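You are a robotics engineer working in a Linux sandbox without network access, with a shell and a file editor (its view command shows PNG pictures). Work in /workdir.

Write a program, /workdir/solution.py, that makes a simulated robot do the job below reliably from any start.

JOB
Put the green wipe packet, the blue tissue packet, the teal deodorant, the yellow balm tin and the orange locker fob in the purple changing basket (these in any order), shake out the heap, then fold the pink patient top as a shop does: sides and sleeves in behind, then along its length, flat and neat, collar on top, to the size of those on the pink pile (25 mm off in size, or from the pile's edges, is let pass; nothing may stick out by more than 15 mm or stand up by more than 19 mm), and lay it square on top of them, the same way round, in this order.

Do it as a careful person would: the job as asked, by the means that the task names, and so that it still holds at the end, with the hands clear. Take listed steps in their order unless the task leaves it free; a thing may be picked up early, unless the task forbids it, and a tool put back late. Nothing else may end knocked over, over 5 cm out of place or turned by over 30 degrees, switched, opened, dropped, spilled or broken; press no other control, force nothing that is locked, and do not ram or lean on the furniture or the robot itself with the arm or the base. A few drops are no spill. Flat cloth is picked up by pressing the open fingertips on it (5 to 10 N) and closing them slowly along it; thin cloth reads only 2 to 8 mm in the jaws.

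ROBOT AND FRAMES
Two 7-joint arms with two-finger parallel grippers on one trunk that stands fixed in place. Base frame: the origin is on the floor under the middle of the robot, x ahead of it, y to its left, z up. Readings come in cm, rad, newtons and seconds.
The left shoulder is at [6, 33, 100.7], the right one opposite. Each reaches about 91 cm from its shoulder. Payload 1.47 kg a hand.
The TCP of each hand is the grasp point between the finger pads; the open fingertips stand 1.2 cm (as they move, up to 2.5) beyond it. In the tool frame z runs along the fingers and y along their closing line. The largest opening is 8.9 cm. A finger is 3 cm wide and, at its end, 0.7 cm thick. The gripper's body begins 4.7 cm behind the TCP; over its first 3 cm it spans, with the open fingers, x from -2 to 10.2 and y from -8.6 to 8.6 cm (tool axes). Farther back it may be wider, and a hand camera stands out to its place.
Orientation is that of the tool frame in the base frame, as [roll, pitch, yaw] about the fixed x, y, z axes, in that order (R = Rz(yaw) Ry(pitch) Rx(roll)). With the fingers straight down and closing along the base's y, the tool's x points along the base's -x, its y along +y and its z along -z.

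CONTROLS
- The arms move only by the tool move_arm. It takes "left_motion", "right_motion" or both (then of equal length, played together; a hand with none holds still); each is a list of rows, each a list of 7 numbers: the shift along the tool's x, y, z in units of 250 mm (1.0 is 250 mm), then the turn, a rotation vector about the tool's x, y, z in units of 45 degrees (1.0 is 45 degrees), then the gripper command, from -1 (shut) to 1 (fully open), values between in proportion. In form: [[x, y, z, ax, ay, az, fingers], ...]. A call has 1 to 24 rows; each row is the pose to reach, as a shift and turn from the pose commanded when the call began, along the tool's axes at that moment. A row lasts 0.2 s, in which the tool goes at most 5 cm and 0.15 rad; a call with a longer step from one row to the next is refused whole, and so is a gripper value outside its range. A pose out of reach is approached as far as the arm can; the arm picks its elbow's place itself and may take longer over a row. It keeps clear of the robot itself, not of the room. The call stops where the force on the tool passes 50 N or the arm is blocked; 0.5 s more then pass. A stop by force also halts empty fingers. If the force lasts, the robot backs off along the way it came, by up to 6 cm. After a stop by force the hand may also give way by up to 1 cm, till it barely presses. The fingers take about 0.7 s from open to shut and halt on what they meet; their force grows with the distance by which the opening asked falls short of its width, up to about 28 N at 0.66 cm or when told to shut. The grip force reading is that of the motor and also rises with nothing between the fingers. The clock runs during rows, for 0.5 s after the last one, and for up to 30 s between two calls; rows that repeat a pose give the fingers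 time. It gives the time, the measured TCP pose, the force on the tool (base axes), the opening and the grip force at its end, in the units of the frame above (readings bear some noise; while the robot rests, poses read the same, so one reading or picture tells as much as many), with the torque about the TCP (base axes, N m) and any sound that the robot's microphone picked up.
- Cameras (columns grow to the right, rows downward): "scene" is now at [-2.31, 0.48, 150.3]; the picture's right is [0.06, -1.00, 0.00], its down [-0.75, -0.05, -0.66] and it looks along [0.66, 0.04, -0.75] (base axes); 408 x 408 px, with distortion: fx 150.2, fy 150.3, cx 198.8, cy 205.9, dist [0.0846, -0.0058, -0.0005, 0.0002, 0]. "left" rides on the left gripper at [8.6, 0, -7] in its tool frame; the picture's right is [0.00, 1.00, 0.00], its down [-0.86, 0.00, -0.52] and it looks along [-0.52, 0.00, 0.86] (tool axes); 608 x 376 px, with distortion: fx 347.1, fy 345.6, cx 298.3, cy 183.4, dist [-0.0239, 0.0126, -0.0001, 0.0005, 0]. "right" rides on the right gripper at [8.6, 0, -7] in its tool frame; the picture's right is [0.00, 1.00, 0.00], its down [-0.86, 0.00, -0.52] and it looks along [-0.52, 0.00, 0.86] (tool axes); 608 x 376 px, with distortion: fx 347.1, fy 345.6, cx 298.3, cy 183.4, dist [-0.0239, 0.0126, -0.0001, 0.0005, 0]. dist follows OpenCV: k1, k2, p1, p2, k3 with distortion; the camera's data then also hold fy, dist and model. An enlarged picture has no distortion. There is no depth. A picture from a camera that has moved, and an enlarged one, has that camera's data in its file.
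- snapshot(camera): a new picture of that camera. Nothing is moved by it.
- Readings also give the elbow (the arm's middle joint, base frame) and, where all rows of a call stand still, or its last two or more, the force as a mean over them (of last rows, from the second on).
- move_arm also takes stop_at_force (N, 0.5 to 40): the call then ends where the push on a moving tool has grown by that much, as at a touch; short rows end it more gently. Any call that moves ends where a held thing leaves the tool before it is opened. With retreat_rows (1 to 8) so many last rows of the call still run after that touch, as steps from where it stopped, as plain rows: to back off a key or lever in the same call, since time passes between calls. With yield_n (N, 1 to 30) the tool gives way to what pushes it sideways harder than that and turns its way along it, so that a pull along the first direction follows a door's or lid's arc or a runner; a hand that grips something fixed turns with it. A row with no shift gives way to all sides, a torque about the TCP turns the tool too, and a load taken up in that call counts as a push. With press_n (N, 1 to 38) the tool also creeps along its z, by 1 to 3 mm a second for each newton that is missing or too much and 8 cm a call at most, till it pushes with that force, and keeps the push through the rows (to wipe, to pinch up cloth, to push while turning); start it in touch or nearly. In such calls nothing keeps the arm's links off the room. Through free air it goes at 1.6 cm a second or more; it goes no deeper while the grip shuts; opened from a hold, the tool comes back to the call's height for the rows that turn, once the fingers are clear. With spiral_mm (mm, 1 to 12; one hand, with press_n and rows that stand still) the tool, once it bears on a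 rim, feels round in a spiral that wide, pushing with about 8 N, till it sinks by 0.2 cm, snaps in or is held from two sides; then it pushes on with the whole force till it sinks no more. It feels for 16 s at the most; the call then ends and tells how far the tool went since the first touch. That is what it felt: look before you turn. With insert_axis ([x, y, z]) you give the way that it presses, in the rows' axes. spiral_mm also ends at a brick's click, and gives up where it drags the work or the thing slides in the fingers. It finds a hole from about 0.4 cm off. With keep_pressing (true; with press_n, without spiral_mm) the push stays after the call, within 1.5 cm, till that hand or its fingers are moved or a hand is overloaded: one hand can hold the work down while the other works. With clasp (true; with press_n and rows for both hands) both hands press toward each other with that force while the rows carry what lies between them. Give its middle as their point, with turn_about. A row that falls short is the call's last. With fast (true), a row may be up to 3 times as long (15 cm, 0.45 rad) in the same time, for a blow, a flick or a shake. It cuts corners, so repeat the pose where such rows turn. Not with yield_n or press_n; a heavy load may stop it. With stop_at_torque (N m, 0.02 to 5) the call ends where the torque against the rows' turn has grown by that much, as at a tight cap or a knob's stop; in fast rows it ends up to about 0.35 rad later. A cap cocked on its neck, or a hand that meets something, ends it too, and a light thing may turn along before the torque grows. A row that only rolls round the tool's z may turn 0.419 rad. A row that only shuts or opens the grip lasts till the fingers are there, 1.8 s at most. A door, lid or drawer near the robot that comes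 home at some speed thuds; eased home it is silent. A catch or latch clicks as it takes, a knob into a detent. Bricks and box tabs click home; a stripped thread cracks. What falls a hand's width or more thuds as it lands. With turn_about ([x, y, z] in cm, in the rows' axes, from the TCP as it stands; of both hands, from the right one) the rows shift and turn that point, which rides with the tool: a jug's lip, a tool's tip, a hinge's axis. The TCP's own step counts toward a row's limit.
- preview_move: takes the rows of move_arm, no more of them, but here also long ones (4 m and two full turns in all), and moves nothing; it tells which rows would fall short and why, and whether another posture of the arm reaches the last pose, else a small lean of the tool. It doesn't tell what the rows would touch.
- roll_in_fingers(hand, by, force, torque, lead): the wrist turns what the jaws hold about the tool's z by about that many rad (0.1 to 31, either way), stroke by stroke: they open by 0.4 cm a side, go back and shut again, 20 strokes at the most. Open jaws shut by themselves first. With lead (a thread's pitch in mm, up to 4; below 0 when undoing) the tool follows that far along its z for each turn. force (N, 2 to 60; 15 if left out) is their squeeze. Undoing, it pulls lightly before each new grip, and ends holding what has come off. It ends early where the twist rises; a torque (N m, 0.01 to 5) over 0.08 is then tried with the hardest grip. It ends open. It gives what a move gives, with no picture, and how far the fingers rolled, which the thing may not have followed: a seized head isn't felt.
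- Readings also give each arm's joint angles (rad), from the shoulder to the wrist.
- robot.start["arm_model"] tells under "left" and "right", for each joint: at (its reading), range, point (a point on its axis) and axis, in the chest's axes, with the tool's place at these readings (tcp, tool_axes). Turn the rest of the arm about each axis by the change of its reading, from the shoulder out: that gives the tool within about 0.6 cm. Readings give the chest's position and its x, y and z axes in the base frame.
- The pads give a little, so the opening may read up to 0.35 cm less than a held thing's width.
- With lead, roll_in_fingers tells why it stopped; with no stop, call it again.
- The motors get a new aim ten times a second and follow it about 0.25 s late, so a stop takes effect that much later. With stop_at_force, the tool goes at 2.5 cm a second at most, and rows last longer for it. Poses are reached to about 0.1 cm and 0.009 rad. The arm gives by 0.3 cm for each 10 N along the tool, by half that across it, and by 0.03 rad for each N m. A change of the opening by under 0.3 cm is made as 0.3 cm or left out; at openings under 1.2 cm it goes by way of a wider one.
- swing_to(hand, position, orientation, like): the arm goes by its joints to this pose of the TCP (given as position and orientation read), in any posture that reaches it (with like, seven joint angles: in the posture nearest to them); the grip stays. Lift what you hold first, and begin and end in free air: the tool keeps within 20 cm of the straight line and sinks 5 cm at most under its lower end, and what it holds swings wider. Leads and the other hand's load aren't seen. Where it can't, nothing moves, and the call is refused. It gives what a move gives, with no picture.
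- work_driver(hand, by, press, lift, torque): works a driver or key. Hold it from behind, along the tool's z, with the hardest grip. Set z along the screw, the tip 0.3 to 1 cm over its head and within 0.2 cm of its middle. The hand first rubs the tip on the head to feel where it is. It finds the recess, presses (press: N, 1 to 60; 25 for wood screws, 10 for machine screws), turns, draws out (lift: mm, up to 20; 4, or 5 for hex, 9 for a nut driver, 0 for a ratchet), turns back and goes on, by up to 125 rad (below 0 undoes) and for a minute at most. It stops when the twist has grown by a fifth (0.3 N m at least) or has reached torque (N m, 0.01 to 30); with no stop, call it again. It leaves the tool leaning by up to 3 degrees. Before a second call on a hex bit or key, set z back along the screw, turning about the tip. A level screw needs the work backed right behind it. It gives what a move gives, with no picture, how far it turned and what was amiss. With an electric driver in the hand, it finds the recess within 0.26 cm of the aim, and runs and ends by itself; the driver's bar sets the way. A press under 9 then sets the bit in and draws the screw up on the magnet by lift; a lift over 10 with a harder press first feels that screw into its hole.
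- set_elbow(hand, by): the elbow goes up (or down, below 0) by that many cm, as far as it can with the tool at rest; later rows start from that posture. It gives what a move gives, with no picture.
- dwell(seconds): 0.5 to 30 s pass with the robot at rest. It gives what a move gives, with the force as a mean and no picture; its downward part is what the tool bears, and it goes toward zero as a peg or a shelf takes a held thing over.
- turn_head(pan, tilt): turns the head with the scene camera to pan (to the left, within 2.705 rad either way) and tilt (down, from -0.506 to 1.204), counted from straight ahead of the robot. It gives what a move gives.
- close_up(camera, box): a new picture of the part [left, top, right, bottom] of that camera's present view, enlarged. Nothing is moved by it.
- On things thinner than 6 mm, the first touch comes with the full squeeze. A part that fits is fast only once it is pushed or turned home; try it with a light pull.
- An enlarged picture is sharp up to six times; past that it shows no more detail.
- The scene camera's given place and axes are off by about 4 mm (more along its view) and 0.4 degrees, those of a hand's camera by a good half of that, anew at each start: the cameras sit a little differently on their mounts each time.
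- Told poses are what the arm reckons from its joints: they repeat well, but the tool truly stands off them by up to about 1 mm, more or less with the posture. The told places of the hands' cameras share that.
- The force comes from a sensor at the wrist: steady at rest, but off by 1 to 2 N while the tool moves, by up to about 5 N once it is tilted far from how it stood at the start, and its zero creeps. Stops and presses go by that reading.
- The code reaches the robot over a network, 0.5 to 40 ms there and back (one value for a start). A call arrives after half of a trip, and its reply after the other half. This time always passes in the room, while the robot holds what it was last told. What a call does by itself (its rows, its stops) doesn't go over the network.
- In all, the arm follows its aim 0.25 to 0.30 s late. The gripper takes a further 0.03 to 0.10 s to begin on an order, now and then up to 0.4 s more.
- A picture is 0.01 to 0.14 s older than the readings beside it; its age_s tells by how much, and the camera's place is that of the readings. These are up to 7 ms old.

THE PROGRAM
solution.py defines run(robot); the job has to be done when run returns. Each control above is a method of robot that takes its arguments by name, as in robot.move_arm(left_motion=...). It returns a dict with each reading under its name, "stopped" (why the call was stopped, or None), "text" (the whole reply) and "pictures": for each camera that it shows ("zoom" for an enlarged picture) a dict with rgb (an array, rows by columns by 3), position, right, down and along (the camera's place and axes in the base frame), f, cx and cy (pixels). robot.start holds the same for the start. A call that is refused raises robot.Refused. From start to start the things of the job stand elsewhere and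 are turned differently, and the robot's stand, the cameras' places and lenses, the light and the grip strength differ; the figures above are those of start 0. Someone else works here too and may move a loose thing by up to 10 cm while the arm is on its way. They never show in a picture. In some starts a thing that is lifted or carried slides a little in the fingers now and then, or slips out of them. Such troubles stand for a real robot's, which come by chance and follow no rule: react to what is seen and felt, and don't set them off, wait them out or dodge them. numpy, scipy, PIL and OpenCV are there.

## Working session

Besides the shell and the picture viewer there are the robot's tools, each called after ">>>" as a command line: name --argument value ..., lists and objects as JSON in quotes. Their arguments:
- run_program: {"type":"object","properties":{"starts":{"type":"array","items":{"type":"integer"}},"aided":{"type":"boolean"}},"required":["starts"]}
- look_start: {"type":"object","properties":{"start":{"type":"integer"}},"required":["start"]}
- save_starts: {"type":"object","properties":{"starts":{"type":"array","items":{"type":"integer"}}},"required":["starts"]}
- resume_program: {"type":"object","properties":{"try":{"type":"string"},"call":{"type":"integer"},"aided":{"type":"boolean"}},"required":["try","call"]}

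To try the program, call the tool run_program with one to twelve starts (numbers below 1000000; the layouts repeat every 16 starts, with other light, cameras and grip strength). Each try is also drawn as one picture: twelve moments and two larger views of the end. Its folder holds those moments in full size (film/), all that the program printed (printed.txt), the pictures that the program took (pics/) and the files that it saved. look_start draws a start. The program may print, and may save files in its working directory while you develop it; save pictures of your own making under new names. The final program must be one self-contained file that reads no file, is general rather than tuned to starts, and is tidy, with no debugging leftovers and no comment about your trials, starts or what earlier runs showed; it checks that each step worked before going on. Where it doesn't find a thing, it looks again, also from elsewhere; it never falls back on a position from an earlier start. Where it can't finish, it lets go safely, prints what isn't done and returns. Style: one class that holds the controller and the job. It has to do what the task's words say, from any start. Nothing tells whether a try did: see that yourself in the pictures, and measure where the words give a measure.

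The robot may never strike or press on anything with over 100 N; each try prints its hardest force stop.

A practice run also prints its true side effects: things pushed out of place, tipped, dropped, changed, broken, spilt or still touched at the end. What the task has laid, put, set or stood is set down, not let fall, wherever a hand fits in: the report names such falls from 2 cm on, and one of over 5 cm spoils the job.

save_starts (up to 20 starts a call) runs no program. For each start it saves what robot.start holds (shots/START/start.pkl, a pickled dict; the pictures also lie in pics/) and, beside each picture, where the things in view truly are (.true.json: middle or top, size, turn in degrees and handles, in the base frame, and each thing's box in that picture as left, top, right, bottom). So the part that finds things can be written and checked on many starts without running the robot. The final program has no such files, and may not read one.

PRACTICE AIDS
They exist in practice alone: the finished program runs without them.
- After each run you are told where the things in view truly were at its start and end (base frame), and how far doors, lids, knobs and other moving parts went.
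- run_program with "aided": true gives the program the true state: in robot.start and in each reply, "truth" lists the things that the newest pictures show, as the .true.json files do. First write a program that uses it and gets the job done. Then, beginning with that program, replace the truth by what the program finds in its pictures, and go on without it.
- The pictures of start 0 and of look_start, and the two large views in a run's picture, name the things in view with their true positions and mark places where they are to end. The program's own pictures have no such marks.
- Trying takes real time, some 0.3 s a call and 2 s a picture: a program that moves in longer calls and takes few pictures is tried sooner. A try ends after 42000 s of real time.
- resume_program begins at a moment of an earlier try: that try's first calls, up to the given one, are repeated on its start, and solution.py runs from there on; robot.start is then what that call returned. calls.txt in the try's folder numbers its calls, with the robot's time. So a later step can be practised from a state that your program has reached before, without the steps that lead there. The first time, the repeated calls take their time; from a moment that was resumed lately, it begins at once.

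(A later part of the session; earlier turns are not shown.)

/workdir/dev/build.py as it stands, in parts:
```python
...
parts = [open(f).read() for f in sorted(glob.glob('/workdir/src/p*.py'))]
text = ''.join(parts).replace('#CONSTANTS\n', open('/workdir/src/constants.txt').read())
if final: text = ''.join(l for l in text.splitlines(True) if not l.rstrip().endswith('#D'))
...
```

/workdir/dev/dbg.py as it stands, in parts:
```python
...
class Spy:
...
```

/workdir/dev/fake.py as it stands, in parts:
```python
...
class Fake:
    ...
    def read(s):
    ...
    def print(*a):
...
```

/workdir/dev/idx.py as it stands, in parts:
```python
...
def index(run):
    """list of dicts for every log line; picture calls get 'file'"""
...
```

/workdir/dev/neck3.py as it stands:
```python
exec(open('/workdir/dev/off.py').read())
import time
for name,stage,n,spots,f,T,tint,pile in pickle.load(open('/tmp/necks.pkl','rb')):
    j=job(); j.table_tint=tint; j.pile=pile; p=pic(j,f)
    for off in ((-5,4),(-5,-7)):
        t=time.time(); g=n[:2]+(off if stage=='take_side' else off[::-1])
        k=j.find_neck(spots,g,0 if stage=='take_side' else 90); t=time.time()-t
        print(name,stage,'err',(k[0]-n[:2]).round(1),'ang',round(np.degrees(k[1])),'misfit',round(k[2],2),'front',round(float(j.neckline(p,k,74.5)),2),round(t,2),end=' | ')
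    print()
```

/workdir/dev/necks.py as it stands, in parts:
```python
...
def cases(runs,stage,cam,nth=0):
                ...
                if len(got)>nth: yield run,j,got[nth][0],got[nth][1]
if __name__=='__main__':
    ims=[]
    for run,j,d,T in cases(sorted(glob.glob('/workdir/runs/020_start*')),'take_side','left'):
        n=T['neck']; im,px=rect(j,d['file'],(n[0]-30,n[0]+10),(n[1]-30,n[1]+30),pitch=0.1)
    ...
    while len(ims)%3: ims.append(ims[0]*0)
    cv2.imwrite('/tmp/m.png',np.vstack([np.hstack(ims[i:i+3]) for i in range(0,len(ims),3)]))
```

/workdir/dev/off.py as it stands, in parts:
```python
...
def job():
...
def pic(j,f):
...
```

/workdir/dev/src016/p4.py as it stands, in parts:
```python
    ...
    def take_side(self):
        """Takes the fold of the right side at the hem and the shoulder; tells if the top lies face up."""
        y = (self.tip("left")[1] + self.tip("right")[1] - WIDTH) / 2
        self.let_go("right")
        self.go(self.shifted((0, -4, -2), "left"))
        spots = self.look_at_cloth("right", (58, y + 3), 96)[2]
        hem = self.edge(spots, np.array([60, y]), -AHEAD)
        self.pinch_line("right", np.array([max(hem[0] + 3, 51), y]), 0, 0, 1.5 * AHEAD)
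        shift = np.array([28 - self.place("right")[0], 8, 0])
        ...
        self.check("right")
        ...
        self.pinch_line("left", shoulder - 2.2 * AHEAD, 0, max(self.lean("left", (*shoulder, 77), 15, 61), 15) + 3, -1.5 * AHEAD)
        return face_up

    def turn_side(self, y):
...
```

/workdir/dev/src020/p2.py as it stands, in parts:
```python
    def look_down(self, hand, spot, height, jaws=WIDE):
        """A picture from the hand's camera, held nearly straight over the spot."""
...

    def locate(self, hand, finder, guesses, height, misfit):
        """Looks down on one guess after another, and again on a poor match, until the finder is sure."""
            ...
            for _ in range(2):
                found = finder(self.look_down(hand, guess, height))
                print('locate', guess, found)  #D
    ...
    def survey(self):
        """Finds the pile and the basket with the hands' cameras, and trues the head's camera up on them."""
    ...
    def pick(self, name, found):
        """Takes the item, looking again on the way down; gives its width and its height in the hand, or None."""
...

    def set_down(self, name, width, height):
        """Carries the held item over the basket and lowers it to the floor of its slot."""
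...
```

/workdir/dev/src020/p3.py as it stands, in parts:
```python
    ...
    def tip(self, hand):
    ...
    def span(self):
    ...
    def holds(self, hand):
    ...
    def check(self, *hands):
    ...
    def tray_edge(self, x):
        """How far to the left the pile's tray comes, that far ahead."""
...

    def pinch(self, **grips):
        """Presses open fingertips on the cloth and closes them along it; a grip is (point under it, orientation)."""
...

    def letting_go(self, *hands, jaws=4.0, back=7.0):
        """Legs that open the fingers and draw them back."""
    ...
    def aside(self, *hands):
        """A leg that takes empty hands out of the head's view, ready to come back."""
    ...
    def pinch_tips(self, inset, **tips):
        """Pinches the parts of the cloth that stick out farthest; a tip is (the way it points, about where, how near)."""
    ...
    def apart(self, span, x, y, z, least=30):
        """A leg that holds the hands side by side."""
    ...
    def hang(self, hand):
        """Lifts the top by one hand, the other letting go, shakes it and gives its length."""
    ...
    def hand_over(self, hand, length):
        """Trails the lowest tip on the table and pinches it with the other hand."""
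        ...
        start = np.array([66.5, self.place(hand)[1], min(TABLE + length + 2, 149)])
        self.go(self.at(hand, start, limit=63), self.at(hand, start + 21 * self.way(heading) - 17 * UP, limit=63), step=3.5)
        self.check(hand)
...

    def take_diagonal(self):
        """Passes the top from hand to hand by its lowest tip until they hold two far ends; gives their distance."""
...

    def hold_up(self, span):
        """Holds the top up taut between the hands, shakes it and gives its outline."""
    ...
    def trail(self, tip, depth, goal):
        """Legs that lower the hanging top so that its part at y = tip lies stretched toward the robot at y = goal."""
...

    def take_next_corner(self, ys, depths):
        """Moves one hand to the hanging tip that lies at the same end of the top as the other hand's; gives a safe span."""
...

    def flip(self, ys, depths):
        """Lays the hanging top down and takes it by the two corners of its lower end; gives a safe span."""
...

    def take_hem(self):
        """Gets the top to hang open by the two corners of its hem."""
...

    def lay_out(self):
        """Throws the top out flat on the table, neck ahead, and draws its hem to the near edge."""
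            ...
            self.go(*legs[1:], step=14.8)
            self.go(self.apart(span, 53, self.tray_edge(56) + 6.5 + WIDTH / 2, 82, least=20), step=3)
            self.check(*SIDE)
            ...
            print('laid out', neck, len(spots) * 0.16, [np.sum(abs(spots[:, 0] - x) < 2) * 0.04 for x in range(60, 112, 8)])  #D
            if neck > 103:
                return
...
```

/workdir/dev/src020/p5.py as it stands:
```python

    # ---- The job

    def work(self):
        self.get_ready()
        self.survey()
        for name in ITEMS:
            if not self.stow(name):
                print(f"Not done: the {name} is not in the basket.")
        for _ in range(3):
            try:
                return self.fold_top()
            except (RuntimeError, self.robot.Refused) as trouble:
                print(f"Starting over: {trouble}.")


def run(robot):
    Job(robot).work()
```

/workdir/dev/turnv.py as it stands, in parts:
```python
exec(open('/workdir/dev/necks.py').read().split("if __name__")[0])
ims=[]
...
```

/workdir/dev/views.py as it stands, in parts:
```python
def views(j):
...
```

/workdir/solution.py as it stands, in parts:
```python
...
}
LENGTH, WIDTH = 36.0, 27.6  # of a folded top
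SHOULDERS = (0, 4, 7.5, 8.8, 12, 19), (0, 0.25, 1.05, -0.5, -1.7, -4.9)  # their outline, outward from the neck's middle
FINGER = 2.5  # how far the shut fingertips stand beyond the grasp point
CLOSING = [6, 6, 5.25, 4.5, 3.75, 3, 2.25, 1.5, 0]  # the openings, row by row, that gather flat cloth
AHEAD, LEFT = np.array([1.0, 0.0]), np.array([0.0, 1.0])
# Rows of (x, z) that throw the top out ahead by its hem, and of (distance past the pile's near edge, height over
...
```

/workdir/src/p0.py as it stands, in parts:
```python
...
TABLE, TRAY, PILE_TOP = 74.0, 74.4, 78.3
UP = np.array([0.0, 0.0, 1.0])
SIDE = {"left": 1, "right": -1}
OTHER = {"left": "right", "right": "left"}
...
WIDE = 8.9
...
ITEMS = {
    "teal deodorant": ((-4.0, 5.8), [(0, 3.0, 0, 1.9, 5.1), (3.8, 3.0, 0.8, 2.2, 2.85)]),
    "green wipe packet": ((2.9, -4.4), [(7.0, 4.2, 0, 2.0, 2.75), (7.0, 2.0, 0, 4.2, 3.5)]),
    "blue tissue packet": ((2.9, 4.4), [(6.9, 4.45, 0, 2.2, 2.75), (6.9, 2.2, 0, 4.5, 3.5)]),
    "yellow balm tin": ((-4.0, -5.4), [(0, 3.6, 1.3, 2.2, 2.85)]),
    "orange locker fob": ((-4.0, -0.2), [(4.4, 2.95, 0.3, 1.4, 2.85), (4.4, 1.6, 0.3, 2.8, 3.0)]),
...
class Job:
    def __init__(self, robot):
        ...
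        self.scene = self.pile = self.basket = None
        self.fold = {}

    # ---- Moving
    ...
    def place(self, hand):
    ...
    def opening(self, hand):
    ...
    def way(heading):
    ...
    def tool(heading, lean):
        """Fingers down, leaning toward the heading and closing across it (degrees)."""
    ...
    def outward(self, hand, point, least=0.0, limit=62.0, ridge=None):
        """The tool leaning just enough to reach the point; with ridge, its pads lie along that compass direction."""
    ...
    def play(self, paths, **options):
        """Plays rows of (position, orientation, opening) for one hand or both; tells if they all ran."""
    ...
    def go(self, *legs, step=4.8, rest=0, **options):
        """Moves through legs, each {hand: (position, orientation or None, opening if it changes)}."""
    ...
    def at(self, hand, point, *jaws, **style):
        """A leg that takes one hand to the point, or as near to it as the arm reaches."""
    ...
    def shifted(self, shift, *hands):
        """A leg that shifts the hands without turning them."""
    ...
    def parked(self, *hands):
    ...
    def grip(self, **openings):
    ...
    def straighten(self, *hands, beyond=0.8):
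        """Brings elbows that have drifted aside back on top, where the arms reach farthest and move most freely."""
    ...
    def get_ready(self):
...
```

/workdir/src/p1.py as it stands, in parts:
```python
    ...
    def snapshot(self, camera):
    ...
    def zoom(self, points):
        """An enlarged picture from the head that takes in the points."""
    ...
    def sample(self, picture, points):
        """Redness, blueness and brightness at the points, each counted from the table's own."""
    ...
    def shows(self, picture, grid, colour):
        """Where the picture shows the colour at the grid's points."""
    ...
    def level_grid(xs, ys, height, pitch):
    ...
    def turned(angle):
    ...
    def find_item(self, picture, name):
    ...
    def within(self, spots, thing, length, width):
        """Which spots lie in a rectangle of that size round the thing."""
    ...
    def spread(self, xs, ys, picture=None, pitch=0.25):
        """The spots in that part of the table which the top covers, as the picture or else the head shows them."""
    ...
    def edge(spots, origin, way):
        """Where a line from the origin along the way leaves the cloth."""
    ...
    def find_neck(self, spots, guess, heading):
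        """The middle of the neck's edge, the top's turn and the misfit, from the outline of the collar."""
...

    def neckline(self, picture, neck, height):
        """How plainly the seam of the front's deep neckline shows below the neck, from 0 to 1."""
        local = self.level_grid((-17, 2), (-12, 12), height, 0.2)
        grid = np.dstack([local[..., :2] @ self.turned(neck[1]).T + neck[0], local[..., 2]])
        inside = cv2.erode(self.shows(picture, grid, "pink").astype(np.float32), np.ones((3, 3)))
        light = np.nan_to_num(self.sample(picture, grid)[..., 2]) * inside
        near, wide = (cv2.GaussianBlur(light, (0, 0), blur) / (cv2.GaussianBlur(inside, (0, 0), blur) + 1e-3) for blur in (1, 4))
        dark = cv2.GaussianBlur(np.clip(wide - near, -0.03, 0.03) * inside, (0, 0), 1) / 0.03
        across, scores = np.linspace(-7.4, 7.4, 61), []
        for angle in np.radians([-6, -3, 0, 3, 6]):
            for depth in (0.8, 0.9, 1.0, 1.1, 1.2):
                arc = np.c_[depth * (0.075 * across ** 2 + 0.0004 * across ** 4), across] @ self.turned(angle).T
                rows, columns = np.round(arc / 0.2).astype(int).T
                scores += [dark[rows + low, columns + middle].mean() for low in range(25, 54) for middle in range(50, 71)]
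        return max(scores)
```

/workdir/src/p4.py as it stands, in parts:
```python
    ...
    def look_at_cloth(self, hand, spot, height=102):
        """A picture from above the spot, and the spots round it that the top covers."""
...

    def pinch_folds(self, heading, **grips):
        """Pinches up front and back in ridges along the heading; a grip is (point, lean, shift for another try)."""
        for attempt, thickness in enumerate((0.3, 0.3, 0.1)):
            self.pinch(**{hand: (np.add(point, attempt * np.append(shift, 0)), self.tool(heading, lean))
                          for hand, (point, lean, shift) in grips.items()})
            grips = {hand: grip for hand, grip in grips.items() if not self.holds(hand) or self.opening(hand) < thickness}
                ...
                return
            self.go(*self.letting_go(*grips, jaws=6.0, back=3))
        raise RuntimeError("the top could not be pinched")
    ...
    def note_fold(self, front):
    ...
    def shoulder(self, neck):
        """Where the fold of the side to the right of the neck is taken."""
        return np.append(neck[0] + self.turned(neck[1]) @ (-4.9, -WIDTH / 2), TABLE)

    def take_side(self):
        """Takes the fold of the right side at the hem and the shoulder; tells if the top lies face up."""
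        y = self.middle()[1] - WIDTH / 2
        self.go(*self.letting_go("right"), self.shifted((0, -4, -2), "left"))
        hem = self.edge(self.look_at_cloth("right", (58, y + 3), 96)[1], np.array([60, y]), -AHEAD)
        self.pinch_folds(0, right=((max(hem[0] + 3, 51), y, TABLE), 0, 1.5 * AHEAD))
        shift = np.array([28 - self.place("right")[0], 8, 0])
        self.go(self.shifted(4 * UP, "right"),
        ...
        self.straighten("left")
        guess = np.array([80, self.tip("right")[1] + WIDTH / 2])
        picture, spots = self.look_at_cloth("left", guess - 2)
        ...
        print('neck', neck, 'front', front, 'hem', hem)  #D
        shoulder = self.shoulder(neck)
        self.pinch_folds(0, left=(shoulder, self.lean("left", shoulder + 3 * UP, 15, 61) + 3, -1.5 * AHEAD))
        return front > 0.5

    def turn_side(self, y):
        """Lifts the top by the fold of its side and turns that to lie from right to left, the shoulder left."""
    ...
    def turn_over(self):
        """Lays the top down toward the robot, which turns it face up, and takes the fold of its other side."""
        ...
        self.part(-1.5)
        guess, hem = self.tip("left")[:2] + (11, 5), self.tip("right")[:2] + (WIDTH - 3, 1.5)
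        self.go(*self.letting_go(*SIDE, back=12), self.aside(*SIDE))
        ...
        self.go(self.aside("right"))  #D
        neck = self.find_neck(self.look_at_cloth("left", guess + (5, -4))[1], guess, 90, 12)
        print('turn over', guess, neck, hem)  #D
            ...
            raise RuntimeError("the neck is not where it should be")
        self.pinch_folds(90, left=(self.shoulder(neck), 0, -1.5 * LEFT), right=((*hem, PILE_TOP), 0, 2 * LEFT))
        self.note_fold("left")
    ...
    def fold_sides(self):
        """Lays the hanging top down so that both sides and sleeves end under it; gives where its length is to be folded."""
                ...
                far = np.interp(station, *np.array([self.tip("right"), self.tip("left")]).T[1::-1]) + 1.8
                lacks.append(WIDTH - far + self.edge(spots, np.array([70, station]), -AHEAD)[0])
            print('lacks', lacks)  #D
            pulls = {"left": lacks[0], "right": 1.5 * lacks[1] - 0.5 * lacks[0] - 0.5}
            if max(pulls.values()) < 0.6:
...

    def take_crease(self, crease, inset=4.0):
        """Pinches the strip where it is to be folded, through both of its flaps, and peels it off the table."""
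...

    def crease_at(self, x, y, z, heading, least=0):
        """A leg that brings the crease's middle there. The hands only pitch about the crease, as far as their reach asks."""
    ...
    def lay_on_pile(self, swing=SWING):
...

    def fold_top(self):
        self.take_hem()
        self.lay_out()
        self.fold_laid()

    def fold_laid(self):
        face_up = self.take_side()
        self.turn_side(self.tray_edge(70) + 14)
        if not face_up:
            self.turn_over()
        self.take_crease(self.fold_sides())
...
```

```bash
cd /workdir/dev; cat > neck4.py <<'EOF'
exec(open('/workdir/dev/necks.py').read().split("if __name__")[0])
import time
def darkmap(self,picture,neck,height):
    local = self.level_grid((-14, 2), (-9, 9), height, 0.2)
    grid = np.dstack([local[..., :2] @ self.turned(neck[1]).T + neck[0], local[..., 2]])
    inside = cv2.erode(self.shows(picture, grid, "pink").astype(np.float32), np.ones((3, 3)))
    light = np.nan_to_num(self.sample(picture, grid)[..., 2]) * inside
    near, wide = (cv2.GaussianBlur(light, (0, 0), blur) / (cv2.GaussianBlur(inside, (0, 0), blur) + 1e-3) for blur in (1, 4))
    return np.clip(wide - near, -0.04, 0.04) * inside / 0.04
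def dp(dark):
    band=dark[20:49,20:71]
    tot=band[:,0]
    for c in range(1,band.shape[1]):
        p=np.pad(tot,1,constant_values=-99); 
        tot=band[:,c]+np.maximum(tot, (p[2:] if c<22 else p[:-2] if c>28 else np.maximum(p[2:],p[:-2]))-0.15)
    return tot.max()/band.shape[1]
data=pickle.load(open('/tmp/necks.pkl','rb'))
runs=sorted(glob.glob('/workdir/runs/020_start*'))
for run,j,d,T in cases(runs,'take_crease','left'):
    n=np.array(T['neck']); p=pic(j,d['file'])
    data.append((run[-3:],'strip',n,j.spread((n[0]-28,n[0]+22),(n[1]-30,n[1]+30),p,0.2),d['file'],T,j.table_tint,j.pile))
ims=[]
for name,stage,n,spots,f,T,tint,pile in data:
    j=job(); j.table_tint=tint; j.pile=pile; p=pic(j,f)
    k=j.find_neck(spots,n[:2],0 if stage=='take_side' else 90)
    if np.linalg.norm(k[0]-n[:2])>2.5: continue
    dark=darkmap(j,p,k,74.5)
    print(name,stage,'err',(k[0]-n[:2]).round(1),'ang',round(np.degrees(k[1])),'misfit',round(k[2],2),'front',round(float(j.neckline(p,k,74.5)),2),'dp',round(float(dp(dark)),2))
    im=cv2.resize((128-127*dark[::-1,::-1]).astype(np.uint8),None,fx=3,fy=3); cv2.putText(im,name+stage,(3,13),0,0.5,255,1); ims.append(im)
while len(ims)%5: ims.append(ims[0]*0)
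cv2.imwrite('/tmp/m.png',np.vstack([np.hstack(ims[i:i+5]) for i in range(0,len(ims),5)]))
EOF
python3 neck4.py
```

```text
213 take_side err [-0.3 -0. ] ang 4 misfit 0.07 front 0.87 dp 0.9
214 take_side err [-0.2 -0. ] ang 10 misfit 0.07 front 0.87 dp 0.91
216 take_side err [-0.3  0. ] ang -6 misfit 0.11 front 0.86 dp 0.91
218 take_side err [-0.4  0.1] ang -8 misfit 0.13 front 0.26 dp 0.76
219 take_side err [-0.1  0.3] ang 0 misfit 0.09 front 0.76 dp 0.92
220 take_side err [ 0.3 -0. ] ang -4 misfit 0.49 front 0.23 dp 0.89
221 take_side err [-0.1 -0. ] ang 10 misfit 0.17 front 0.87 dp 0.91
223 take_side err [-0.4  0. ] ang -4 misfit 0.1 front 0.16 dp 0.25
214 turn_over err [-0.3 -0.1] ang 76 misfit 0.19 front 0.26 dp 0.25
213 strip err [-0.  -0.2] ang 86 misfit 0.18 front 0.85 dp 0.91
```

View /tmp/m.png

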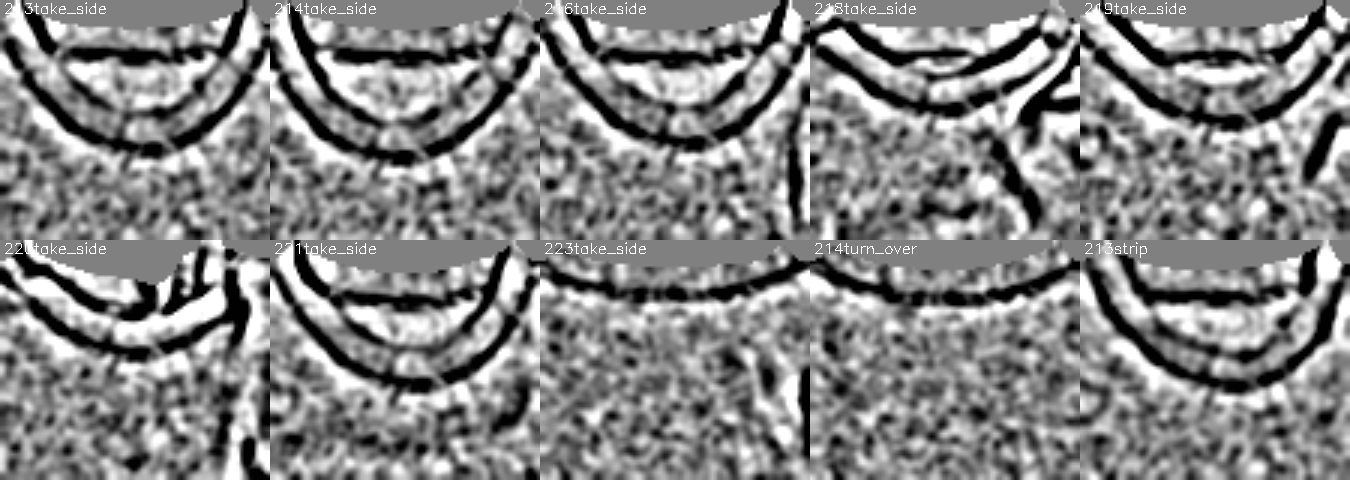

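```bash
cd /workdir; cp -r src dev/src025; python3 - <<'EOF'
import re
def sub(p,a,b,new):
    s=open(p).read(); i=s.index(a); k=s.index(b,i) if b else len(s); open(p,'w').write(s[:i]+new+s[k:])
def rep(p,a,b):
    s=open(p).read(); assert s.count(a)==1,(p,a,s.count(a)); open(p,'w').write(s.replace(a,b))
rep('src/constants.txt','LENGTH, WIDTH = 36.0, 27.6  # of a folded top\n','LENGTH, WIDTH = 36.0, 27.6  # of a folded top\nBODY, STRIP = 46.5, 26.0  # its width spread out, and with the sides in; lifting it widens that a little\nPATIENCE = 900  # seconds after which nothing is begun anew\n')
rep('src/constants.txt','CLOSING = [6, 6, 5.25, 4.5, 3.75, 3, 2.25, 1.5, 0]  # the openings, row by row, that gather flat cloth\n','')
rep('src/p0.py','        self.fold = {}\n','        self.fold, self.slant = {}, {}\n')
# neckline
sub('src/p1.py','    def neckline',None,'''    def neckline(self, picture, neck, height):
        """How plainly the seam of the front's deep neckline shows below the neck, from 0 to 1."""
        local = self.level_grid((-13, 0), (-8, 8.1), height, 0.2)
        grid = np.dstack([local[..., :2] @ self.turned(neck[1]).T + neck[0], local[..., 2]])
        inside = cv2.erode(self.shows(picture, grid, "pink").astype(np.float32), np.ones((3, 3)))
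        light = np.nan_to_num(self.sample(picture, grid)[..., 2]) * inside
        near, wide = (cv2.GaussianBlur(light, (0, 0), blur) / (cv2.GaussianBlur(inside, (0, 0), blur) + 1e-3) for blur in (1, 4))
        dark = (np.clip((wide - near) / 0.04, -1, 1) * inside)[15:44, 15:66]
        darkest = dark[:, 0]
        for column in range(1, 51):  # the darkest line that first falls and then rises
            steps = np.pad(darkest, 1, constant_values=-99) - 0.15
            darkest = dark[:, column] + np.max([darkest, steps[2:] if column < 29 else darkest, steps[:-2] if column > 21 else darkest], 0)
        return darkest.max() / 51

''')
# items
rep('src/p2.py','''    def locate(self, hand, finder, guesses, height, misfit):''','''    def locate(self, hand, finder, guesses, height, misfit, jaws=WIDE):''')
rep('src/p2.py','found = finder(self.look_down(hand, guess, height))','found = finder(self.look_down(hand, guess, height, jaws))')
sub('src/p2.py','    def set_down',None,'''    def basket_has_moved(self):
        """Whether the left hand's camera shows basket where the table should be, or table where the basket should."""
        (x, y), picture = self.basket[0], self.snapshot("left")
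        grid = self.level_grid((x - 16, x + 16), (y - 18, y + 18), TABLE + 5, 0.25)
        table = (abs(self.sample(picture, grid)) < (0.07, 0.07, 0.7)).all(2) & self.within(grid[..., :2], self.basket, 13, 18)
        purple = self.shows(picture, grid, "purple") & ~self.within(grid[..., :2], self.basket, 18, 23)
        print('basket check', table.sum() / 16, purple.sum() / 16)  #D
        return np.sum(table | purple) * 0.25 ** 2 > 8

    def find_basket_again(self, jaws):
        self.basket = self.locate("left", self.find_basket, [self.basket[0], (64, 45), (64, 65)], 100, 0.6, jaws) or self.basket

    def set_down(self, name, width, height):
        """Carries the held item over the basket and lowers it to the floor of its slot; tells if it got there."""
        def over_slot(lift):
            slot = self.basket[0] + self.turned(self.basket[1]) @ ITEMS[name][0]
            return {"left": ((*slot, TRAY + height + lift), self.tool(np.degrees(self.basket[1]), 8))}

        self.go(self.shifted(8 * UP, "left"), over_slot(8))
        if self.basket_has_moved():
            self.find_basket_again(self.jaws["left"])
            self.go(over_slot(8))
        if self.opening("left") > width - 0.41:
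            self.go(over_slot(5))
            self.go(over_slot(-0.6), stop_at_force=3)
        held = self.opening("left") > width - 0.41
        self.grip(left=width + 0.9)
        self.go({"left": ((*self.place("left")[:2], 89), None)})
        return held

    def stow(self, name):
        for _ in range(6):
            found = self.locate("left", lambda picture: self.find_item(picture, name),
                                [(65, 24), (58, 42), (58, 2), (74, 22), (70, 50), (66, 66)], 101, 0.7)
            if found is None or self.within(found[0], self.basket, 13, 18):
                return
            held = self.pick(name, found)
            if held and self.set_down(name, *held):
                return

    def missing_items(self):
        """The items that don't show in the basket, seen from two places."""
        self.find_basket_again(WIDE)
        (x, y), missing = self.basket[0], list(ITEMS)
        grid = self.level_grid((x - 13, x + 13), (y - 13, y + 13), TABLE + 5, 0.15)
        inside = self.within(grid[..., :2], self.basket, 14, 19)
        for offset in (0, -9):
            picture = self.look_down("left", (x, y + offset), 100)
            print('in basket', [np.sum(self.shows(picture, grid, name.split()[0]) & inside) * 0.0225 for name in ITEMS])  #D
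            missing = [name for name in missing if np.sum(self.shows(picture, grid, name.split()[0]) & inside) * 0.15 ** 2 < 0.8]
            if not missing:
                break
        return missing

    def fill_basket(self):
        """Puts the items in the basket; gives those that are not in it."""
        missing = list(ITEMS)
        for _ in range(3):
            for name in missing:
                self.stow(name)
            missing = self.missing_items()
            if not missing:
                break
        return missing
''')
# pinch
sub('src/p3.py','    def pinch(self','    def letting_go','''    def pinch(self, gape=6.0, **grips):
        """Presses open fingertips on the cloth and closes them along it; a grip is (point under it, orientation)."""
        poses = {}
        for hand, (point, turn) in grips.items():
            poses[hand] = point + 0.9 * UP - 2.3 * turn[:, 2] + 1.5 * np.clip(4 * turn[2, 0], -1, 1) * turn[:, 0], turn
        if self.go({hand: (point - 3 * axes[:, 2] + 4 * UP, axes, gape) for hand, (point, axes) in poses.items()}, poses):
            down = -sum(turn[2] for _, turn in poses.values())
            self.play({hand: [(*pose, jaws) for jaws in (gape, *np.linspace(gape, 1.5, 7), 0)] for hand, pose in poses.items()},
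                      press_n=7, insert_axis=(down / np.linalg.norm(down)).tolist())
            self.go(self.shifted(1.5 * UP, *poses))
        print('pinch', {hand: (grips[hand][0].round(1).tolist(), self.opening(hand)) for hand in grips})  #D

''')
rep('src/p3.py','self.at(hand, start + 21 * self.way(heading) - 17 * UP, limit=63)','self.at(hand, start + 28 * self.way(heading) - 17 * UP, limit=63)')
sub('src/p3.py','    def take_diagonal','    def hold_up','''    def take_heap(self):
        """Gets some part of the top into one hand, unless one holds it already; tells which."""
        hand = max(SIDE, key=self.holds)
        free = [OTHER[hand]] if self.holds(hand) else list(SIDE)
        self.go(*self.letting_go(*free), self.parked(*free))
        self.straighten(*free, beyond=0.3)
        if self.holds(hand):
            return hand
        try:
            middle = self.spread((48, 112), (-50, 75), pitch=0.4).mean(0)
        except RuntimeError:
            return self.take_from_pile()
        hand = "left" if middle[1] > self.pile[0][1] + 20 else "right"
        self.pinch_tips(4, **{hand: (180 - 37 * SIDE[hand], middle, 18)})
        return hand

    def take_from_pile(self):
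        """Pinches what lies loose on the pile and draws it off over the table."""
        for offset in ((-12, 8), (0, 0), (-12, -8), (10, 0)):
            point = np.append(self.pile[0] + self.turned(self.pile[1]) @ offset, PILE_TOP)
            self.pinch(right=(point, self.outward("right", point + 3 * UP, 10, 61)))
            if self.holds("right"):
                self.go(self.shifted(30 * UP, "right"))
                return "right"
            self.go(*self.letting_go("right"))
        raise RuntimeError("the top is nowhere within reach")

''')
sub('src/p3.py','    def take_next_corner','    def flip','''    def take_other_sleeve(self, ys, depths):
        """If the top hangs by a sleeve and a corner of the hem, moves that hand to the other sleeve; tells if it did."""
        offsets = ys - self.middle()[1]
        steps = (depths[:-8] - depths[8:]) * np.sign(offsets[4:-4]) * (abs(offsets[4:-4]) < self.span() / 2 - 4)
        print('notch', self.span(), steps.max())  #D
        if self.span() < 53 or steps.max() < 15:
            return False
        side = -np.sign(offsets[steps.argmax() + 4])  # the notch beside the hanging sleeve faces the hem
        best = np.argmax((depths - 0.8 * side * offsets) * (depths > 20))
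        keeper, mover = ("left", "right") if side > 0 else ("right", "left")
        goal = np.array([70, self.tray_edge(70) + 18])
        y = goal[1] + side * max(abs(self.tip(keeper)[1] - ys[best]) - 6, 24)
        self.go(*self.trail(ys[best], depths[best], goal[1]),
                {**self.at(keeper, (84, y, 90), least=30), **self.at(mover, (86, y - side * (self.span() - 16), 86), least=30)}, step=3.5)
        self.go(*self.letting_go(mover), self.aside(mover))
        self.check(keeper)
        self.straighten(mover)
        self.pinch_tips(4, **{mover: (180, goal, 11)})
        return True

''')
sub('src/p3.py','    def take_hem','    def lay_out','''    def hangs_open(self, depths, length, evenness):
        """Whether the top hangs at its full width and at least that length, with a lower edge that even."""
        width, low = np.sum(depths > depths.max() - 25) / 2, np.sum(depths > depths.max() - 9) / 2
        print('hold -', round(self.span(), 1), round(low / width, 2), width, depths.max())  #D
        return abs(width - BODY - 1) < 5 and depths.max() > length and low > evenness * width

    def take_hem(self):
        """Passes the top between the hands by its lowest tips: a diagonal, both sleeves, then both corners of the hem."""
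        hand, loose = self.take_heap(), False
        while self.reply["time"] < PATIENCE:
            length = self.hang(hand)
            self.hand_over(hand, length)
            hand = OTHER[hand]
            if loose and length > 58:
                ys, depths = self.hold_up(min(length - 12, 56))
                if self.take_other_sleeve(ys, depths):
                    ys, depths = self.hold_up(44)
                if self.hangs_open(depths, 40, 0.9) and self.span() > 53:
                    ys, depths = self.hold_up(self.flip(ys, depths))
                    if self.hangs_open(depths, 50, 0.62) and 32 < self.span() < 48:
                        return
                hand = "left" if ys[depths > depths.max() - 10].mean() > self.middle()[1] else "right"
            loose = True
        raise RuntimeError("the hem's corners were not found")

''')
rep('src/p3.py','self.apart(span, 53, self.tray_edge(56) + 6.5 + WIDTH / 2, 82, least=20)','self.apart(span, 53, self.pile[0][1] + 15.8 + span / 2, 82, least=20)')
rep('src/p3.py','if neck > 103:','if neck > 99:')
# folding
rep('src/p4.py','''    def pinch_folds(self, heading, **grips):''','''    def look_at_neck(self, spot, guess, heading, height=102):
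        """The neck near the guess, whether the front is up, and the spots that the top covers."""
        picture, spots = self.look_at_cloth("left", spot, height)
        neck = self.find_neck(spots, guess, heading)
        front = self.neckline(picture, neck, TABLE + 0.5)
        print('neck', neck, 'front', front)  #D
        if neck[2] > 0.35 and front < 0.7:
            raise RuntimeError("the collar is not where it should be")
        return neck, front > 0.55, spots

    def pinch_folds(self, heading, gape=6.0, **grips):''')
rep('src/p4.py','''            self.pinch(**{hand: (np.add(point, attempt * np.append(shift, 0)), self.tool(heading, lean))
                          for hand''','''            self.pinch(gape, **{hand: (np.add(point, attempt * np.append(shift, 0)), self.tool(heading, lean))
                                for hand''')
rep('src/p4.py','self.letting_go(*grips, jaws=6.0, back=3)','self.letting_go(*grips, jaws=gape, back=3)')
rep('src/p4.py','(-4.9, -WIDTH / 2)','(-4.9, -STRIP / 2)')
rep('src/p4.py','y = self.middle()[1] - WIDTH / 2\n','y = self.tip("right")[1] - 1 + (BODY - STRIP) / 2\n')
rep('src/p4.py','self.place("right")[0], 8, 0]','self.place("right")[0], 9, 0]')
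sub('src/p4.py','        guess = np.array([80','        shoulder = self.shoulder','''        guess = np.array([81, self.tip("right")[1] + STRIP / 2 - 3])
        neck, face_up, _ = self.look_at_neck(guess - (2, 0), guess, 0)
''')
rep('src/p4.py','return front > 0.5\n','return face_up\n')
rep('src/p4.py','''self.tip("left")[:2] + (11, 5), self.tip("right")[:2] + (WIDTH - 3, 1.5)''','''self.tip("left")[:2] + (13, 5), self.tip("right")[:2] + (STRIP - 2, 1.5)''')
sub('src/p4.py','        neck = self.find_neck(self.look_at_cloth("left", guess + (5','        self.pinch_folds(90','''        neck, face_up, _ = self.look_at_neck(guess + (4, -4), guess, 90, 105)
        if not face_up:
            raise RuntimeError("the top does not lie face up")
''')
rep('src/p4.py','''lacks.append(WIDTH - far''','''lacks.append(STRIP - far''')
rep('src/p4.py','''pulls = {"left": lacks[0], "right": 1.5 * lacks[1] - 0.5 * lacks[0] - 0.5}''','''pulls = {"left": lacks[0] - 0.6, "right": 1.5 * lacks[1] - 0.5 * lacks[0] - 1.0}''')
sub('src/p4.py','    def take_crease','    def crease_at','''    def find_crease(self, about):
        """Checks the folded strip; gives the middle, heading and length of the crease that folds it to the pile's size."""
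        self.straighten(*SIDE, beyond=0.3)
        _, face_up, spots = self.look_at_neck((68, about + 17), np.array([68, about + LENGTH - 2]), 90, 110)
        y = np.percentile(spots[:, 1], 99.8) - LENGTH - 0.3
        stations = np.arange(2, 31, 4)
        near, far = np.array([[self.edge(spots, np.array([68, y + along]), way)[0] for along in stations] for way in (-AHEAD, AHEAD)])
        slope, x = np.polyfit(stations, (near + far) / 2, 1)
        print('strip', y, near, far, far - near, slope, face_up)  #D
        if not face_up or abs(far - near - STRIP - 0.8).max() > TOL:
            raise RuntimeError("the sides are not folded in neatly")
        return np.array([x, y, TABLE]), -np.degrees(np.arctan(slope)), np.mean((far - near)[:2])

    def take_crease(self, middle, heading, length):
        """Pinches the crease through both of the strip's flaps and peels it off the table."""
        (x, y, _), reach = middle, (length / 2 - INSET) * self.way(heading)
        self.go(self.at("left", (48, y + 16, 96), least=20))
        lean = self.lean("right", middle + reach + 3 * UP, 12, 62.5)
        self.slant = {"left": max(lean + 14, 32), "right": lean}  # the left hand ducks under the right arm
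        self.pinch_folds(heading, 7.5, left=(middle - reach, self.slant["left"], AHEAD), right=(middle + reach, lean, -AHEAD))
        self.note_fold("right")
        self.fold = {hand: along + 0.25 * np.sign(along) for hand, along in self.fold.items()}
        self.go(self.crease_at(x, y + 4, TABLE + 7, heading), self.crease_at(x - 2, y + 14, TABLE + 22, -10),
                self.crease_at(x - 5, y + 17, TABLE + 38, -35), step=3)
        self.check(*SIDE)
        self.zoom([(x, y - 10, 120), (x, y + 45, TABLE)])  #D

''')
sub('src/p4.py','    def fold_top',None,'''    def fold_top(self):
        self.take_hem()
        self.lay_out()
        face_up = self.take_side()
        self.turn_side(self.tray_edge(70) + 14)
        if not face_up:
            self.turn_over()
        self.take_crease(*self.find_crease(self.fold_sides()))
        self.lay_on_pile()
''')
open('src/constants.txt','a').write('INSET, TOL = 5.0, 4.5\n')
open('src/p5.py','w').write('''
    # ---- The job

    def stack_top(self):
        """Folds the top onto the pile, starting over after a mishap; tells if that worked."""
        for _ in range(10):
            try:
                self.fold_top()
                return True
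            except (RuntimeError, self.robot.Refused) as trouble:
                print(f"Mishap: {trouble}.")
                if self.reply["time"] > PATIENCE:
                    break
        return False

    def clear_hands(self):
        """Lays down what the hands still hold and takes them away."""
        holding = [hand for hand in SIDE if self.holds(hand)]
        if holding:
            legs = self.apart(min(self.span(), 30), 72, self.tray_edge(70) + 25, TABLE + 7)
            self.go({hand: legs[hand] for hand in holding}, step=3.5)
            self.go(*self.letting_go(*holding))
        self.go(self.parked(*SIDE))

    def work(self):
        missing, stacked = list(ITEMS), False
        try:
            self.get_ready()
            self.survey()
            missing = self.fill_basket()
            self.go(self.parked("left"))
            self.survey()
            stacked = self.stack_top()
        except (LookupError, self.robot.Refused) as trouble:
            print(f"Stopped: {trouble}.")
        self.clear_hands()
        for name in missing:
            print(f"Not done: the {name} is not in the basket.")
        if not stacked:
            print("Not done: the top is not folded on the pile.")


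def run(robot):
    Job(robot).work()
''')
EOF
cat > dev/x3.py <<'EOF'
class Late(Exception): pass
def run(robot):
    global STRIP, INSET
    robot = Spy(robot); j = Job(robot); play = j.play
    rng = np.random.default_rng(int(np.abs(robot.start['left_position'] + robot.start['right_position']).sum() * 100))
    INSET = float(rng.choice([4, 5, 6])); STRIP = float(rng.choice([25.5, 26.5])); print('variant', INSET, STRIP)
    def limited(paths, **kw):
        if robot.t > LIMIT: raise Late()
        return play(paths, **kw)
    j.play = limited
    for name in ('hang', 'hand_over', 'hold_up', 'take_other_sleeve', 'flip', 'lay_out', 'take_side', 'turn_side', 'turn_over', 'fold_sides', 'find_crease', 'take_crease', 'lay_on_pile'):
        def wrap(f, name=name):
            def g(*a):
                global LIMIT
                if name == 'lay_out': LIMIT = max(LIMIT, min(robot.t + 190, 620))
                print('==', name, 'after call', robot.n, 't', robot.t, 'STATE', repr(dict(pile=(j.pile[0].tolist(), float(j.pile[1])), basket=(j.basket[0].tolist(), float(j.basket[1])), jaws=j.jaws, fold={h: float(v) for h, v in j.fold.items()}, slant={h: float(v) for h, v in j.slant.items()}, head=Rotation.from_matrix(j.head_error).as_rotvec().tolist())))
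                r = f(*a)
                if name == 'lay_on_pile': views(j)
                return r
            return g
        setattr(j, name, wrap(getattr(j, name)))
    try: j.work()
    except Late: print('LATE')
LIMIT = 450
EOF
cd dev; python3 neck3.py | cut -c1-90; cat fake.py; cat dry.py | head -60
```

```text
212 take_side err [ 0. 13.] ang 14 misfit 0.49 front 0.26 0.21 | 212 take_side err [-46.8 
213 take_side err [-0.3  0.1] ang 4 misfit 0.08 front 0.9 0.23 | 213 take_side err [-0.2 -
214 take_side err [-0.2 -0. ] ang 10 misfit 0.07 front 0.91 0.26 | 214 take_side err [-0.2
216 take_side err [-0.3  0.2] ang -6 misfit 0.11 front 0.91 0.25 | 216 take_side err [-0.3
218 take_side err [-0.4  0.2] ang -6 misfit 0.12 front 0.79 0.27 | 218 take_side err [-0.4
219 take_side err [-0.1  0.4] ang 0 misfit 0.1 front 0.92 0.25 | 219 take_side err [-0.1  
220 take_side err [0.3 0. ] ang -4 misfit 0.48 front 0.89 0.27 | 220 take_side err [0.3 0.
221 take_side err [-0.1 -0. ] ang 10 misfit 0.17 front 0.91 0.25 | 221 take_side err [-0.1
222 take_side err [ 1.4 13.4] ang 6 misfit 0.48 front 0.34 0.25 | 222 take_side err [-3.1 
223 take_side err [-0.4  0.1] ang -4 misfit 0.1 front 0.24 0.25 | 223 take_side err [-0.4 
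214 turn_over err [-0.3 -0.1] ang 76 misfit 0.19 front 0.25 0.24 | 214 turn_over err [-0.2
216 turn_over err [10.4 -1.4] ang 80 misfit 0.48 front 0.66 0.21 | 216 turn_over err [-33.
218 turn_over err [11.4 -0.3] ang 84 misfit 0.3 front 0.61 0.22 | 218 turn_over err [-33.8
219 turn_over err [-14.1 -53.6] ang 84 misfit 0.59 front 0.0 0.23 | 219 turn_over err [-34
220 turn_over err [10.9 -1. ] ang 82 misfit 0.41 front 0.34 0.23 | 220 turn_over err [-34.
221 turn_over err [-1.3 -0. ] ang 76 misfit 0.4 front 0.31 0.26 | 221 turn_over err [-13.5
222 turn_over err [ 8.6 -1. ] ang 88 misfit 0.37 front 0.73 0.24 | 222 turn_over err [-34.
223 turn_over err [-17.4 -52.3] ang 80 misfit 0.48 front 0.0 0.24 | 223 turn_over err [-32
# dry run of the cloth stages against a robot that only keeps poses; checks row limits and reach
exec(open('/workdir/dev/off.py').read()); exec(open('/workdir/dev/dry.py').read())
from kin import Arm
class Fake:
    class Refused(Exception): pass
    def __init__(s):
        s.P={'left':(np.array([42,58,108.]),Job.tool(35,20)),'right':(np.array([42,-52,108.]),Job.tool(-28,20))}; s.o={'left':8.9,'right':8.9}; s.t=0; s.by={}
        s.arm={h:Arm(h) for h in s.P}; s.q={h:s.arm[h].ik(*s.P[h],[0,-.3,0,2.2,0,.8,0],500)[0] for h in s.P}; s.start=s.read()
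    def read(s):
        r={'stopped':None,'text':''}
        for h,(p,R) in s.P.items():
            r[h+'_position']=p; r[h+'_orientation']=Rotation.from_matrix(R).as_euler('xyz'); r[h+'_opening']=max(s.o[h],0.4); r[h+'_joint angles']=s.q[h]
        return r
    def swing_to(s,hand,position,orientation,like):
        s.P[hand]=np.array(position),Rotation.from_euler('xyz',orientation).as_matrix(); s.q[hand]=s.arm[hand].ik(*s.P[hand],like,500)[0]; return s.read()
    def set_elbow(s,hand,by): return s.read()
    def snapshot(s,camera): return None
    def move_arm(s,fast=False,**kw):
        import inspect; who=[f.function for f in inspect.stack(0)[1:7] if f.function not in('play','go')][:2]
        for h in s.P:
            rows=kw.get(h+'_motion')
            if rows is None: continue
            assert len(rows)<=24; p0,R0=s.P[h]; worst=0
            for row in rows:
                p=p0+R0@np.array(row[:3])*25; R=R0@Rotation.from_rotvec(np.array(row[3:6])*np.pi/4).as_matrix(); k=3 if fast else 1
                a,b=np.linalg.norm(p-s.P[h][0]),Rotation.from_matrix(s.P[h][1].T@R).magnitude()
                if a>5*k or b>0.15*k: print('REFUSED',who,h,a,b)
                s.P[h]=(p,R); s.o[h]=(row[6]+1)/2*8.9
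                s.q[h],e=s.arm[h].ik(p,R,s.q[h],60)
                if e>worst: worst,wp,wq=e,p,s.q[h]
            if worst>0.3: print('  short',who,h,round(worst,1),wp,wq)
            n=len(rows)
        if fast and who[0]!='shake': print('fast',who,n)
        s.t+=n*0.2+0.5; s.by[who[0]]=round(s.by.get(who[0],0)+n*0.2+0.5,1); return s.read()
if __name__=='__main__':
    import builtins; P=builtins.print
    def print(*a):
        if a[0] in('REFUSED','  short','time','fast'): P(*a)
    for pile,face,mirror in (((72,-30,-3),False,1),((74,-18,9),True,1),((74,-29,-10),True,-1),((75,-23,12),False,-1)):
        P(pile,face); r=Fake(); j=Dry(r); j.snapshot=lambda c:None; j.pile=(np.array(pile[:2]),np.radians(pile[2])); j.basket=(np.array([65,j.tray_edge(65)+66]),0); j.face=face; j.script(mirror); P('time',r.t,r.by)
class Dry(Job):
    """perception faked"""
    face = True; taut = 60
    def zoom(s, p): np.reshape(p, (-1, 3)); return None
    def look_at_cloth(s, hand, spot, height=102):
        way = np.radians(s.bearing(hand, spot))
        s.go(s.at(hand, (spot[0] - 5 * np.cos(way), spot[1] - 5 * np.sin(way), height), WIDE, least=27))
        return None, s.spread((spot[0] - 22, spot[0] + 22), (spot[1] - 30, spot[1] + 30), None, 0.2)
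    def cloth(s, picture, grid):
        x, y, z = np.moveaxis(grid, 2, 0)
        if np.ptp(z) > 1: return z > z.max() - np.interp(y - s.middle()[1], *s.profile, left=0, right=0) if s.both else z > z.max() - 66
        import inspect; who = [f.function for f in inspect.stack(0)[1:6]]; e = s.tray_edge(60); c = max(s.tray_edge(56), s.tray_edge(76)) + 7
        boxes = dict(flip=((68, 90), (s.tray_edge(70) + 4.5, s.tray_edge(70) + 49.5)), take_next_corner=((68, 90), (e + 14, e + 24)), hand_over=((68, 90), (e + 8, e + 25)), take_diagonal=((70, 90), (2, 22)),
                     lay_out=((52, 110), (e - 4, e + 44)), take_side=((50.5, 110), (e - 4, e + 44)), turn_over=((50, 90), (e - 10, e + 50)),
                     fold_sides=((51.5, 81), (e, c + 36.3)), take_crease=((s.strip, s.strip + 27.6), (e, c + 36.3)))
        (a, b), (c, d) = boxes[[w for w in who if w in boxes][0]]
        return (x > a) & (x < b) & (y > c) & (y < d)
    def hanging(s, *hands):
        s.both = len(hands) == 2; return Job.hanging(s, *hands)
    def find_neck(s, spots, guess, heading, half): return np.array(guess, float) + (1, 0), np.radians(heading), 0.1
    def neckline(s, *a): return 0.9 if s.face else 0.2
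    def force(s, hand): return np.array([0, -SIDE[hand] * max(s.span() - s.taut, 0) * 1.2, 0])
    def opening(s, hand): return 0.4
    def holds(s, hand): return s.jaws[hand] == 0
    def script(s, mirror, strip=52.5):
        s.strip = strip; m = lambda y, d: (np.array(y)[::mirror] * mirror, np.array(d)[::mirror])
        N = m([-34, -5, 15, 17, 19, 34], [0, 38, 39, 36, 16, 0]); C = m([-31, -7, 31], [0, 30, 0]); D = m([-24, -8, 4, 10, 22], [25, 50, 62, 50, 40])
        S = m([-32, -23, -22, 22, 23, 32], [0, 10, 45, 45, 10, 0]); H = m([-22, 22], [58, 58])
        holds = iter([(N, 69), (S, 62), (H, 39)] if s.face else [(C, 62), (D, 44), (S, 62), (H, 39)])
        base = s.hold_up
        def hold_up(span):
            s.profile, s.taut = next(holds); return base(span)
        s.hold_up = hold_up
        s.take_hem(); s.lay_out(); s.taut = 54; s.fold_laid()
```

```bash
cd /workdir; sed -i 's/if neck\[2\] > 0.35 and front < 0.7:/if neck[2] > 0.35 and front < 0.8:/' src/p4.py; cd dev; python3 - <<'EOF'
s=open('dry.py').read()
s=s.replace('take_next_corner=','take_other_sleeve=').replace('take_diagonal=','take_heap=').replace('take_crease=((s.strip, s.strip + 27.6)','find_crease=((s.strip, s.strip + 26.8)').replace('heading, half)','heading)')
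s=s.replace('return 0.9 if s.face else 0.2','\n        f = s.face; s.face = True; return 0.9 if f else 0.2').replace('(D, 44), (S, 62)','(N, 69), (S, 62)')
s=s.replace("s.take_hem(); s.lay_out(); s.taut = 54; s.fold_laid()","lay = s.lay_out\n        def lay_out(): lay(); s.taut = 58\n        s.lay_out = lay_out; s.fold_top(); s.take_from_pile(); s.hang('right'); s.clear_hands()").replace("strip=52.5","strip=55.5")
open('dry.py','w').write(s)
s=open('fake.py').read().replace("r={'stopped':None,'text':''}","r={'stopped':None,'text':'','time':getattr(s,'t',0)}")
open('fake.py','w').write(s)
EOF
python3 fake.py
```

```text
(72, -30, -3) False
fast ['lay_out', 'lay_out'] 13
fast ['lay_on_pile', 'fold_top'] 8
  short ['lay_on_pile', 'fold_top'] right 10.5 [ 55.47 -37.71  84.05] [-0.77  0.17  0.66  2.41 -2.    0.33  3.05]
time 256.9999999999999 {'take_heap': 1.5, 'pinch': 63.5, 'hang': 17.8, 'shake': 31.0, 'hand_over': 9.3, 'grip': 1.4, 'hold_up': 15.0, 'part': 24.5, 'take_other_sleeve': 8.4, 'flip': 6.8, 'lay_out': 5.5, 'take_side': 6.3, 'look_at_cloth': 6.6, 'turn_side': 4.5, 'turn_over': 12.2, 'look_down': 1.3, 'fold_sides': 12.3, 'take_crease': 5.0, 'lay_on_pile': 13.5, 'take_from_pile': 1.9, 'clear_hands': 8.7}
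(74, -18, 9) True
fast ['lay_out', 'lay_out'] 13
fast ['lay_on_pile', 'fold_top'] 8
  short ['lay_on_pile', 'fold_top'] left 16.3 [ 51.67  21.97 101.33] [ 3.05  0.22 -2.98  2.21  2.91 -0.37 -3.05]
time 201.1 {'take_heap': 1.5, 'pinch': 51.3, 'hang': 12.8, 'shake': 21.7, 'hand_over': 6.2, 'grip': 0.7, 'hold_up': 11.1, 'part': 18.2, 'take_other_sleeve': 8.2, 'flip': 7.0, 'lay_out': 5.5, 'take_side': 6.3, 'look_at_cloth': 5.1, 'turn_side': 4.5, 'fold_sides': 11.5, 'take_crease': 5.0, 'lay_on_pile': 13.7, 'take_from_pile': 1.9, 'clear_hands': 8.9}
(74, -29, -10) True
fast ['lay_out', 'lay_out'] 13
fast ['lay_on_pile', 'fold_top'] 8
  short ['lay_on_pile', 'fold_top'] right 17.9 [ 55.63 -34.33  82.19] [-0.12  0.2   0.22  2.43 -1.96  0.59  3.05]
  short ['lay_on_pile', 'fold_top'] right 7.1 [ 55.63 -34.33  82.19] [-1.29  1.13  1.48  2.53 -2.25  1.45  3.05]
time 201.19999999999993 {'take_heap': 1.5, 'pinch': 50.9, 'hang': 13.2, 'shake': 21.7, 'hand_over': 6.2, 'grip': 0.7, 'hold_up': 10.7, 'part': 18.9, 'take_other_sleeve': 7.6, 'flip': 6.8, 'lay_out': 5.7, 'take_side': 6.3, 'look_at_cloth': 5.3, 'turn_side': 4.5, 'fold_sides': 11.7, 'take_crease': 5.0, 'lay_on_pile': 13.7, 'take_from_pile': 1.9, 'clear_hands': 8.9}
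(75, -23, 12) False
fast ['lay_out', 'lay_out'] 13
fast ['lay_on_pile', 'fold_top'] 8
time 255.29999999999998 {'take_heap': 1.5, 'pinch': 63.9, 'hang': 18.2, 'shake': 31.0, 'hand_over': 9.3, 'grip': 1.4, 'hold_up': 14.2, 'part': 23.8, 'take_other_sleeve': 7.8, 'flip': 7.0, 'lay_out': 5.5, 'take_side': 6.3, 'look_at_cloth': 6.4, 'turn_side': 4.5, 'turn_over': 12.0, 'look_down': 1.3, 'fold_sides': 12.1, 'take_crease': 5.0, 'lay_on_pile': 13.5, 'take_from_pile': 1.9, 'clear_hands': 8.7}
```

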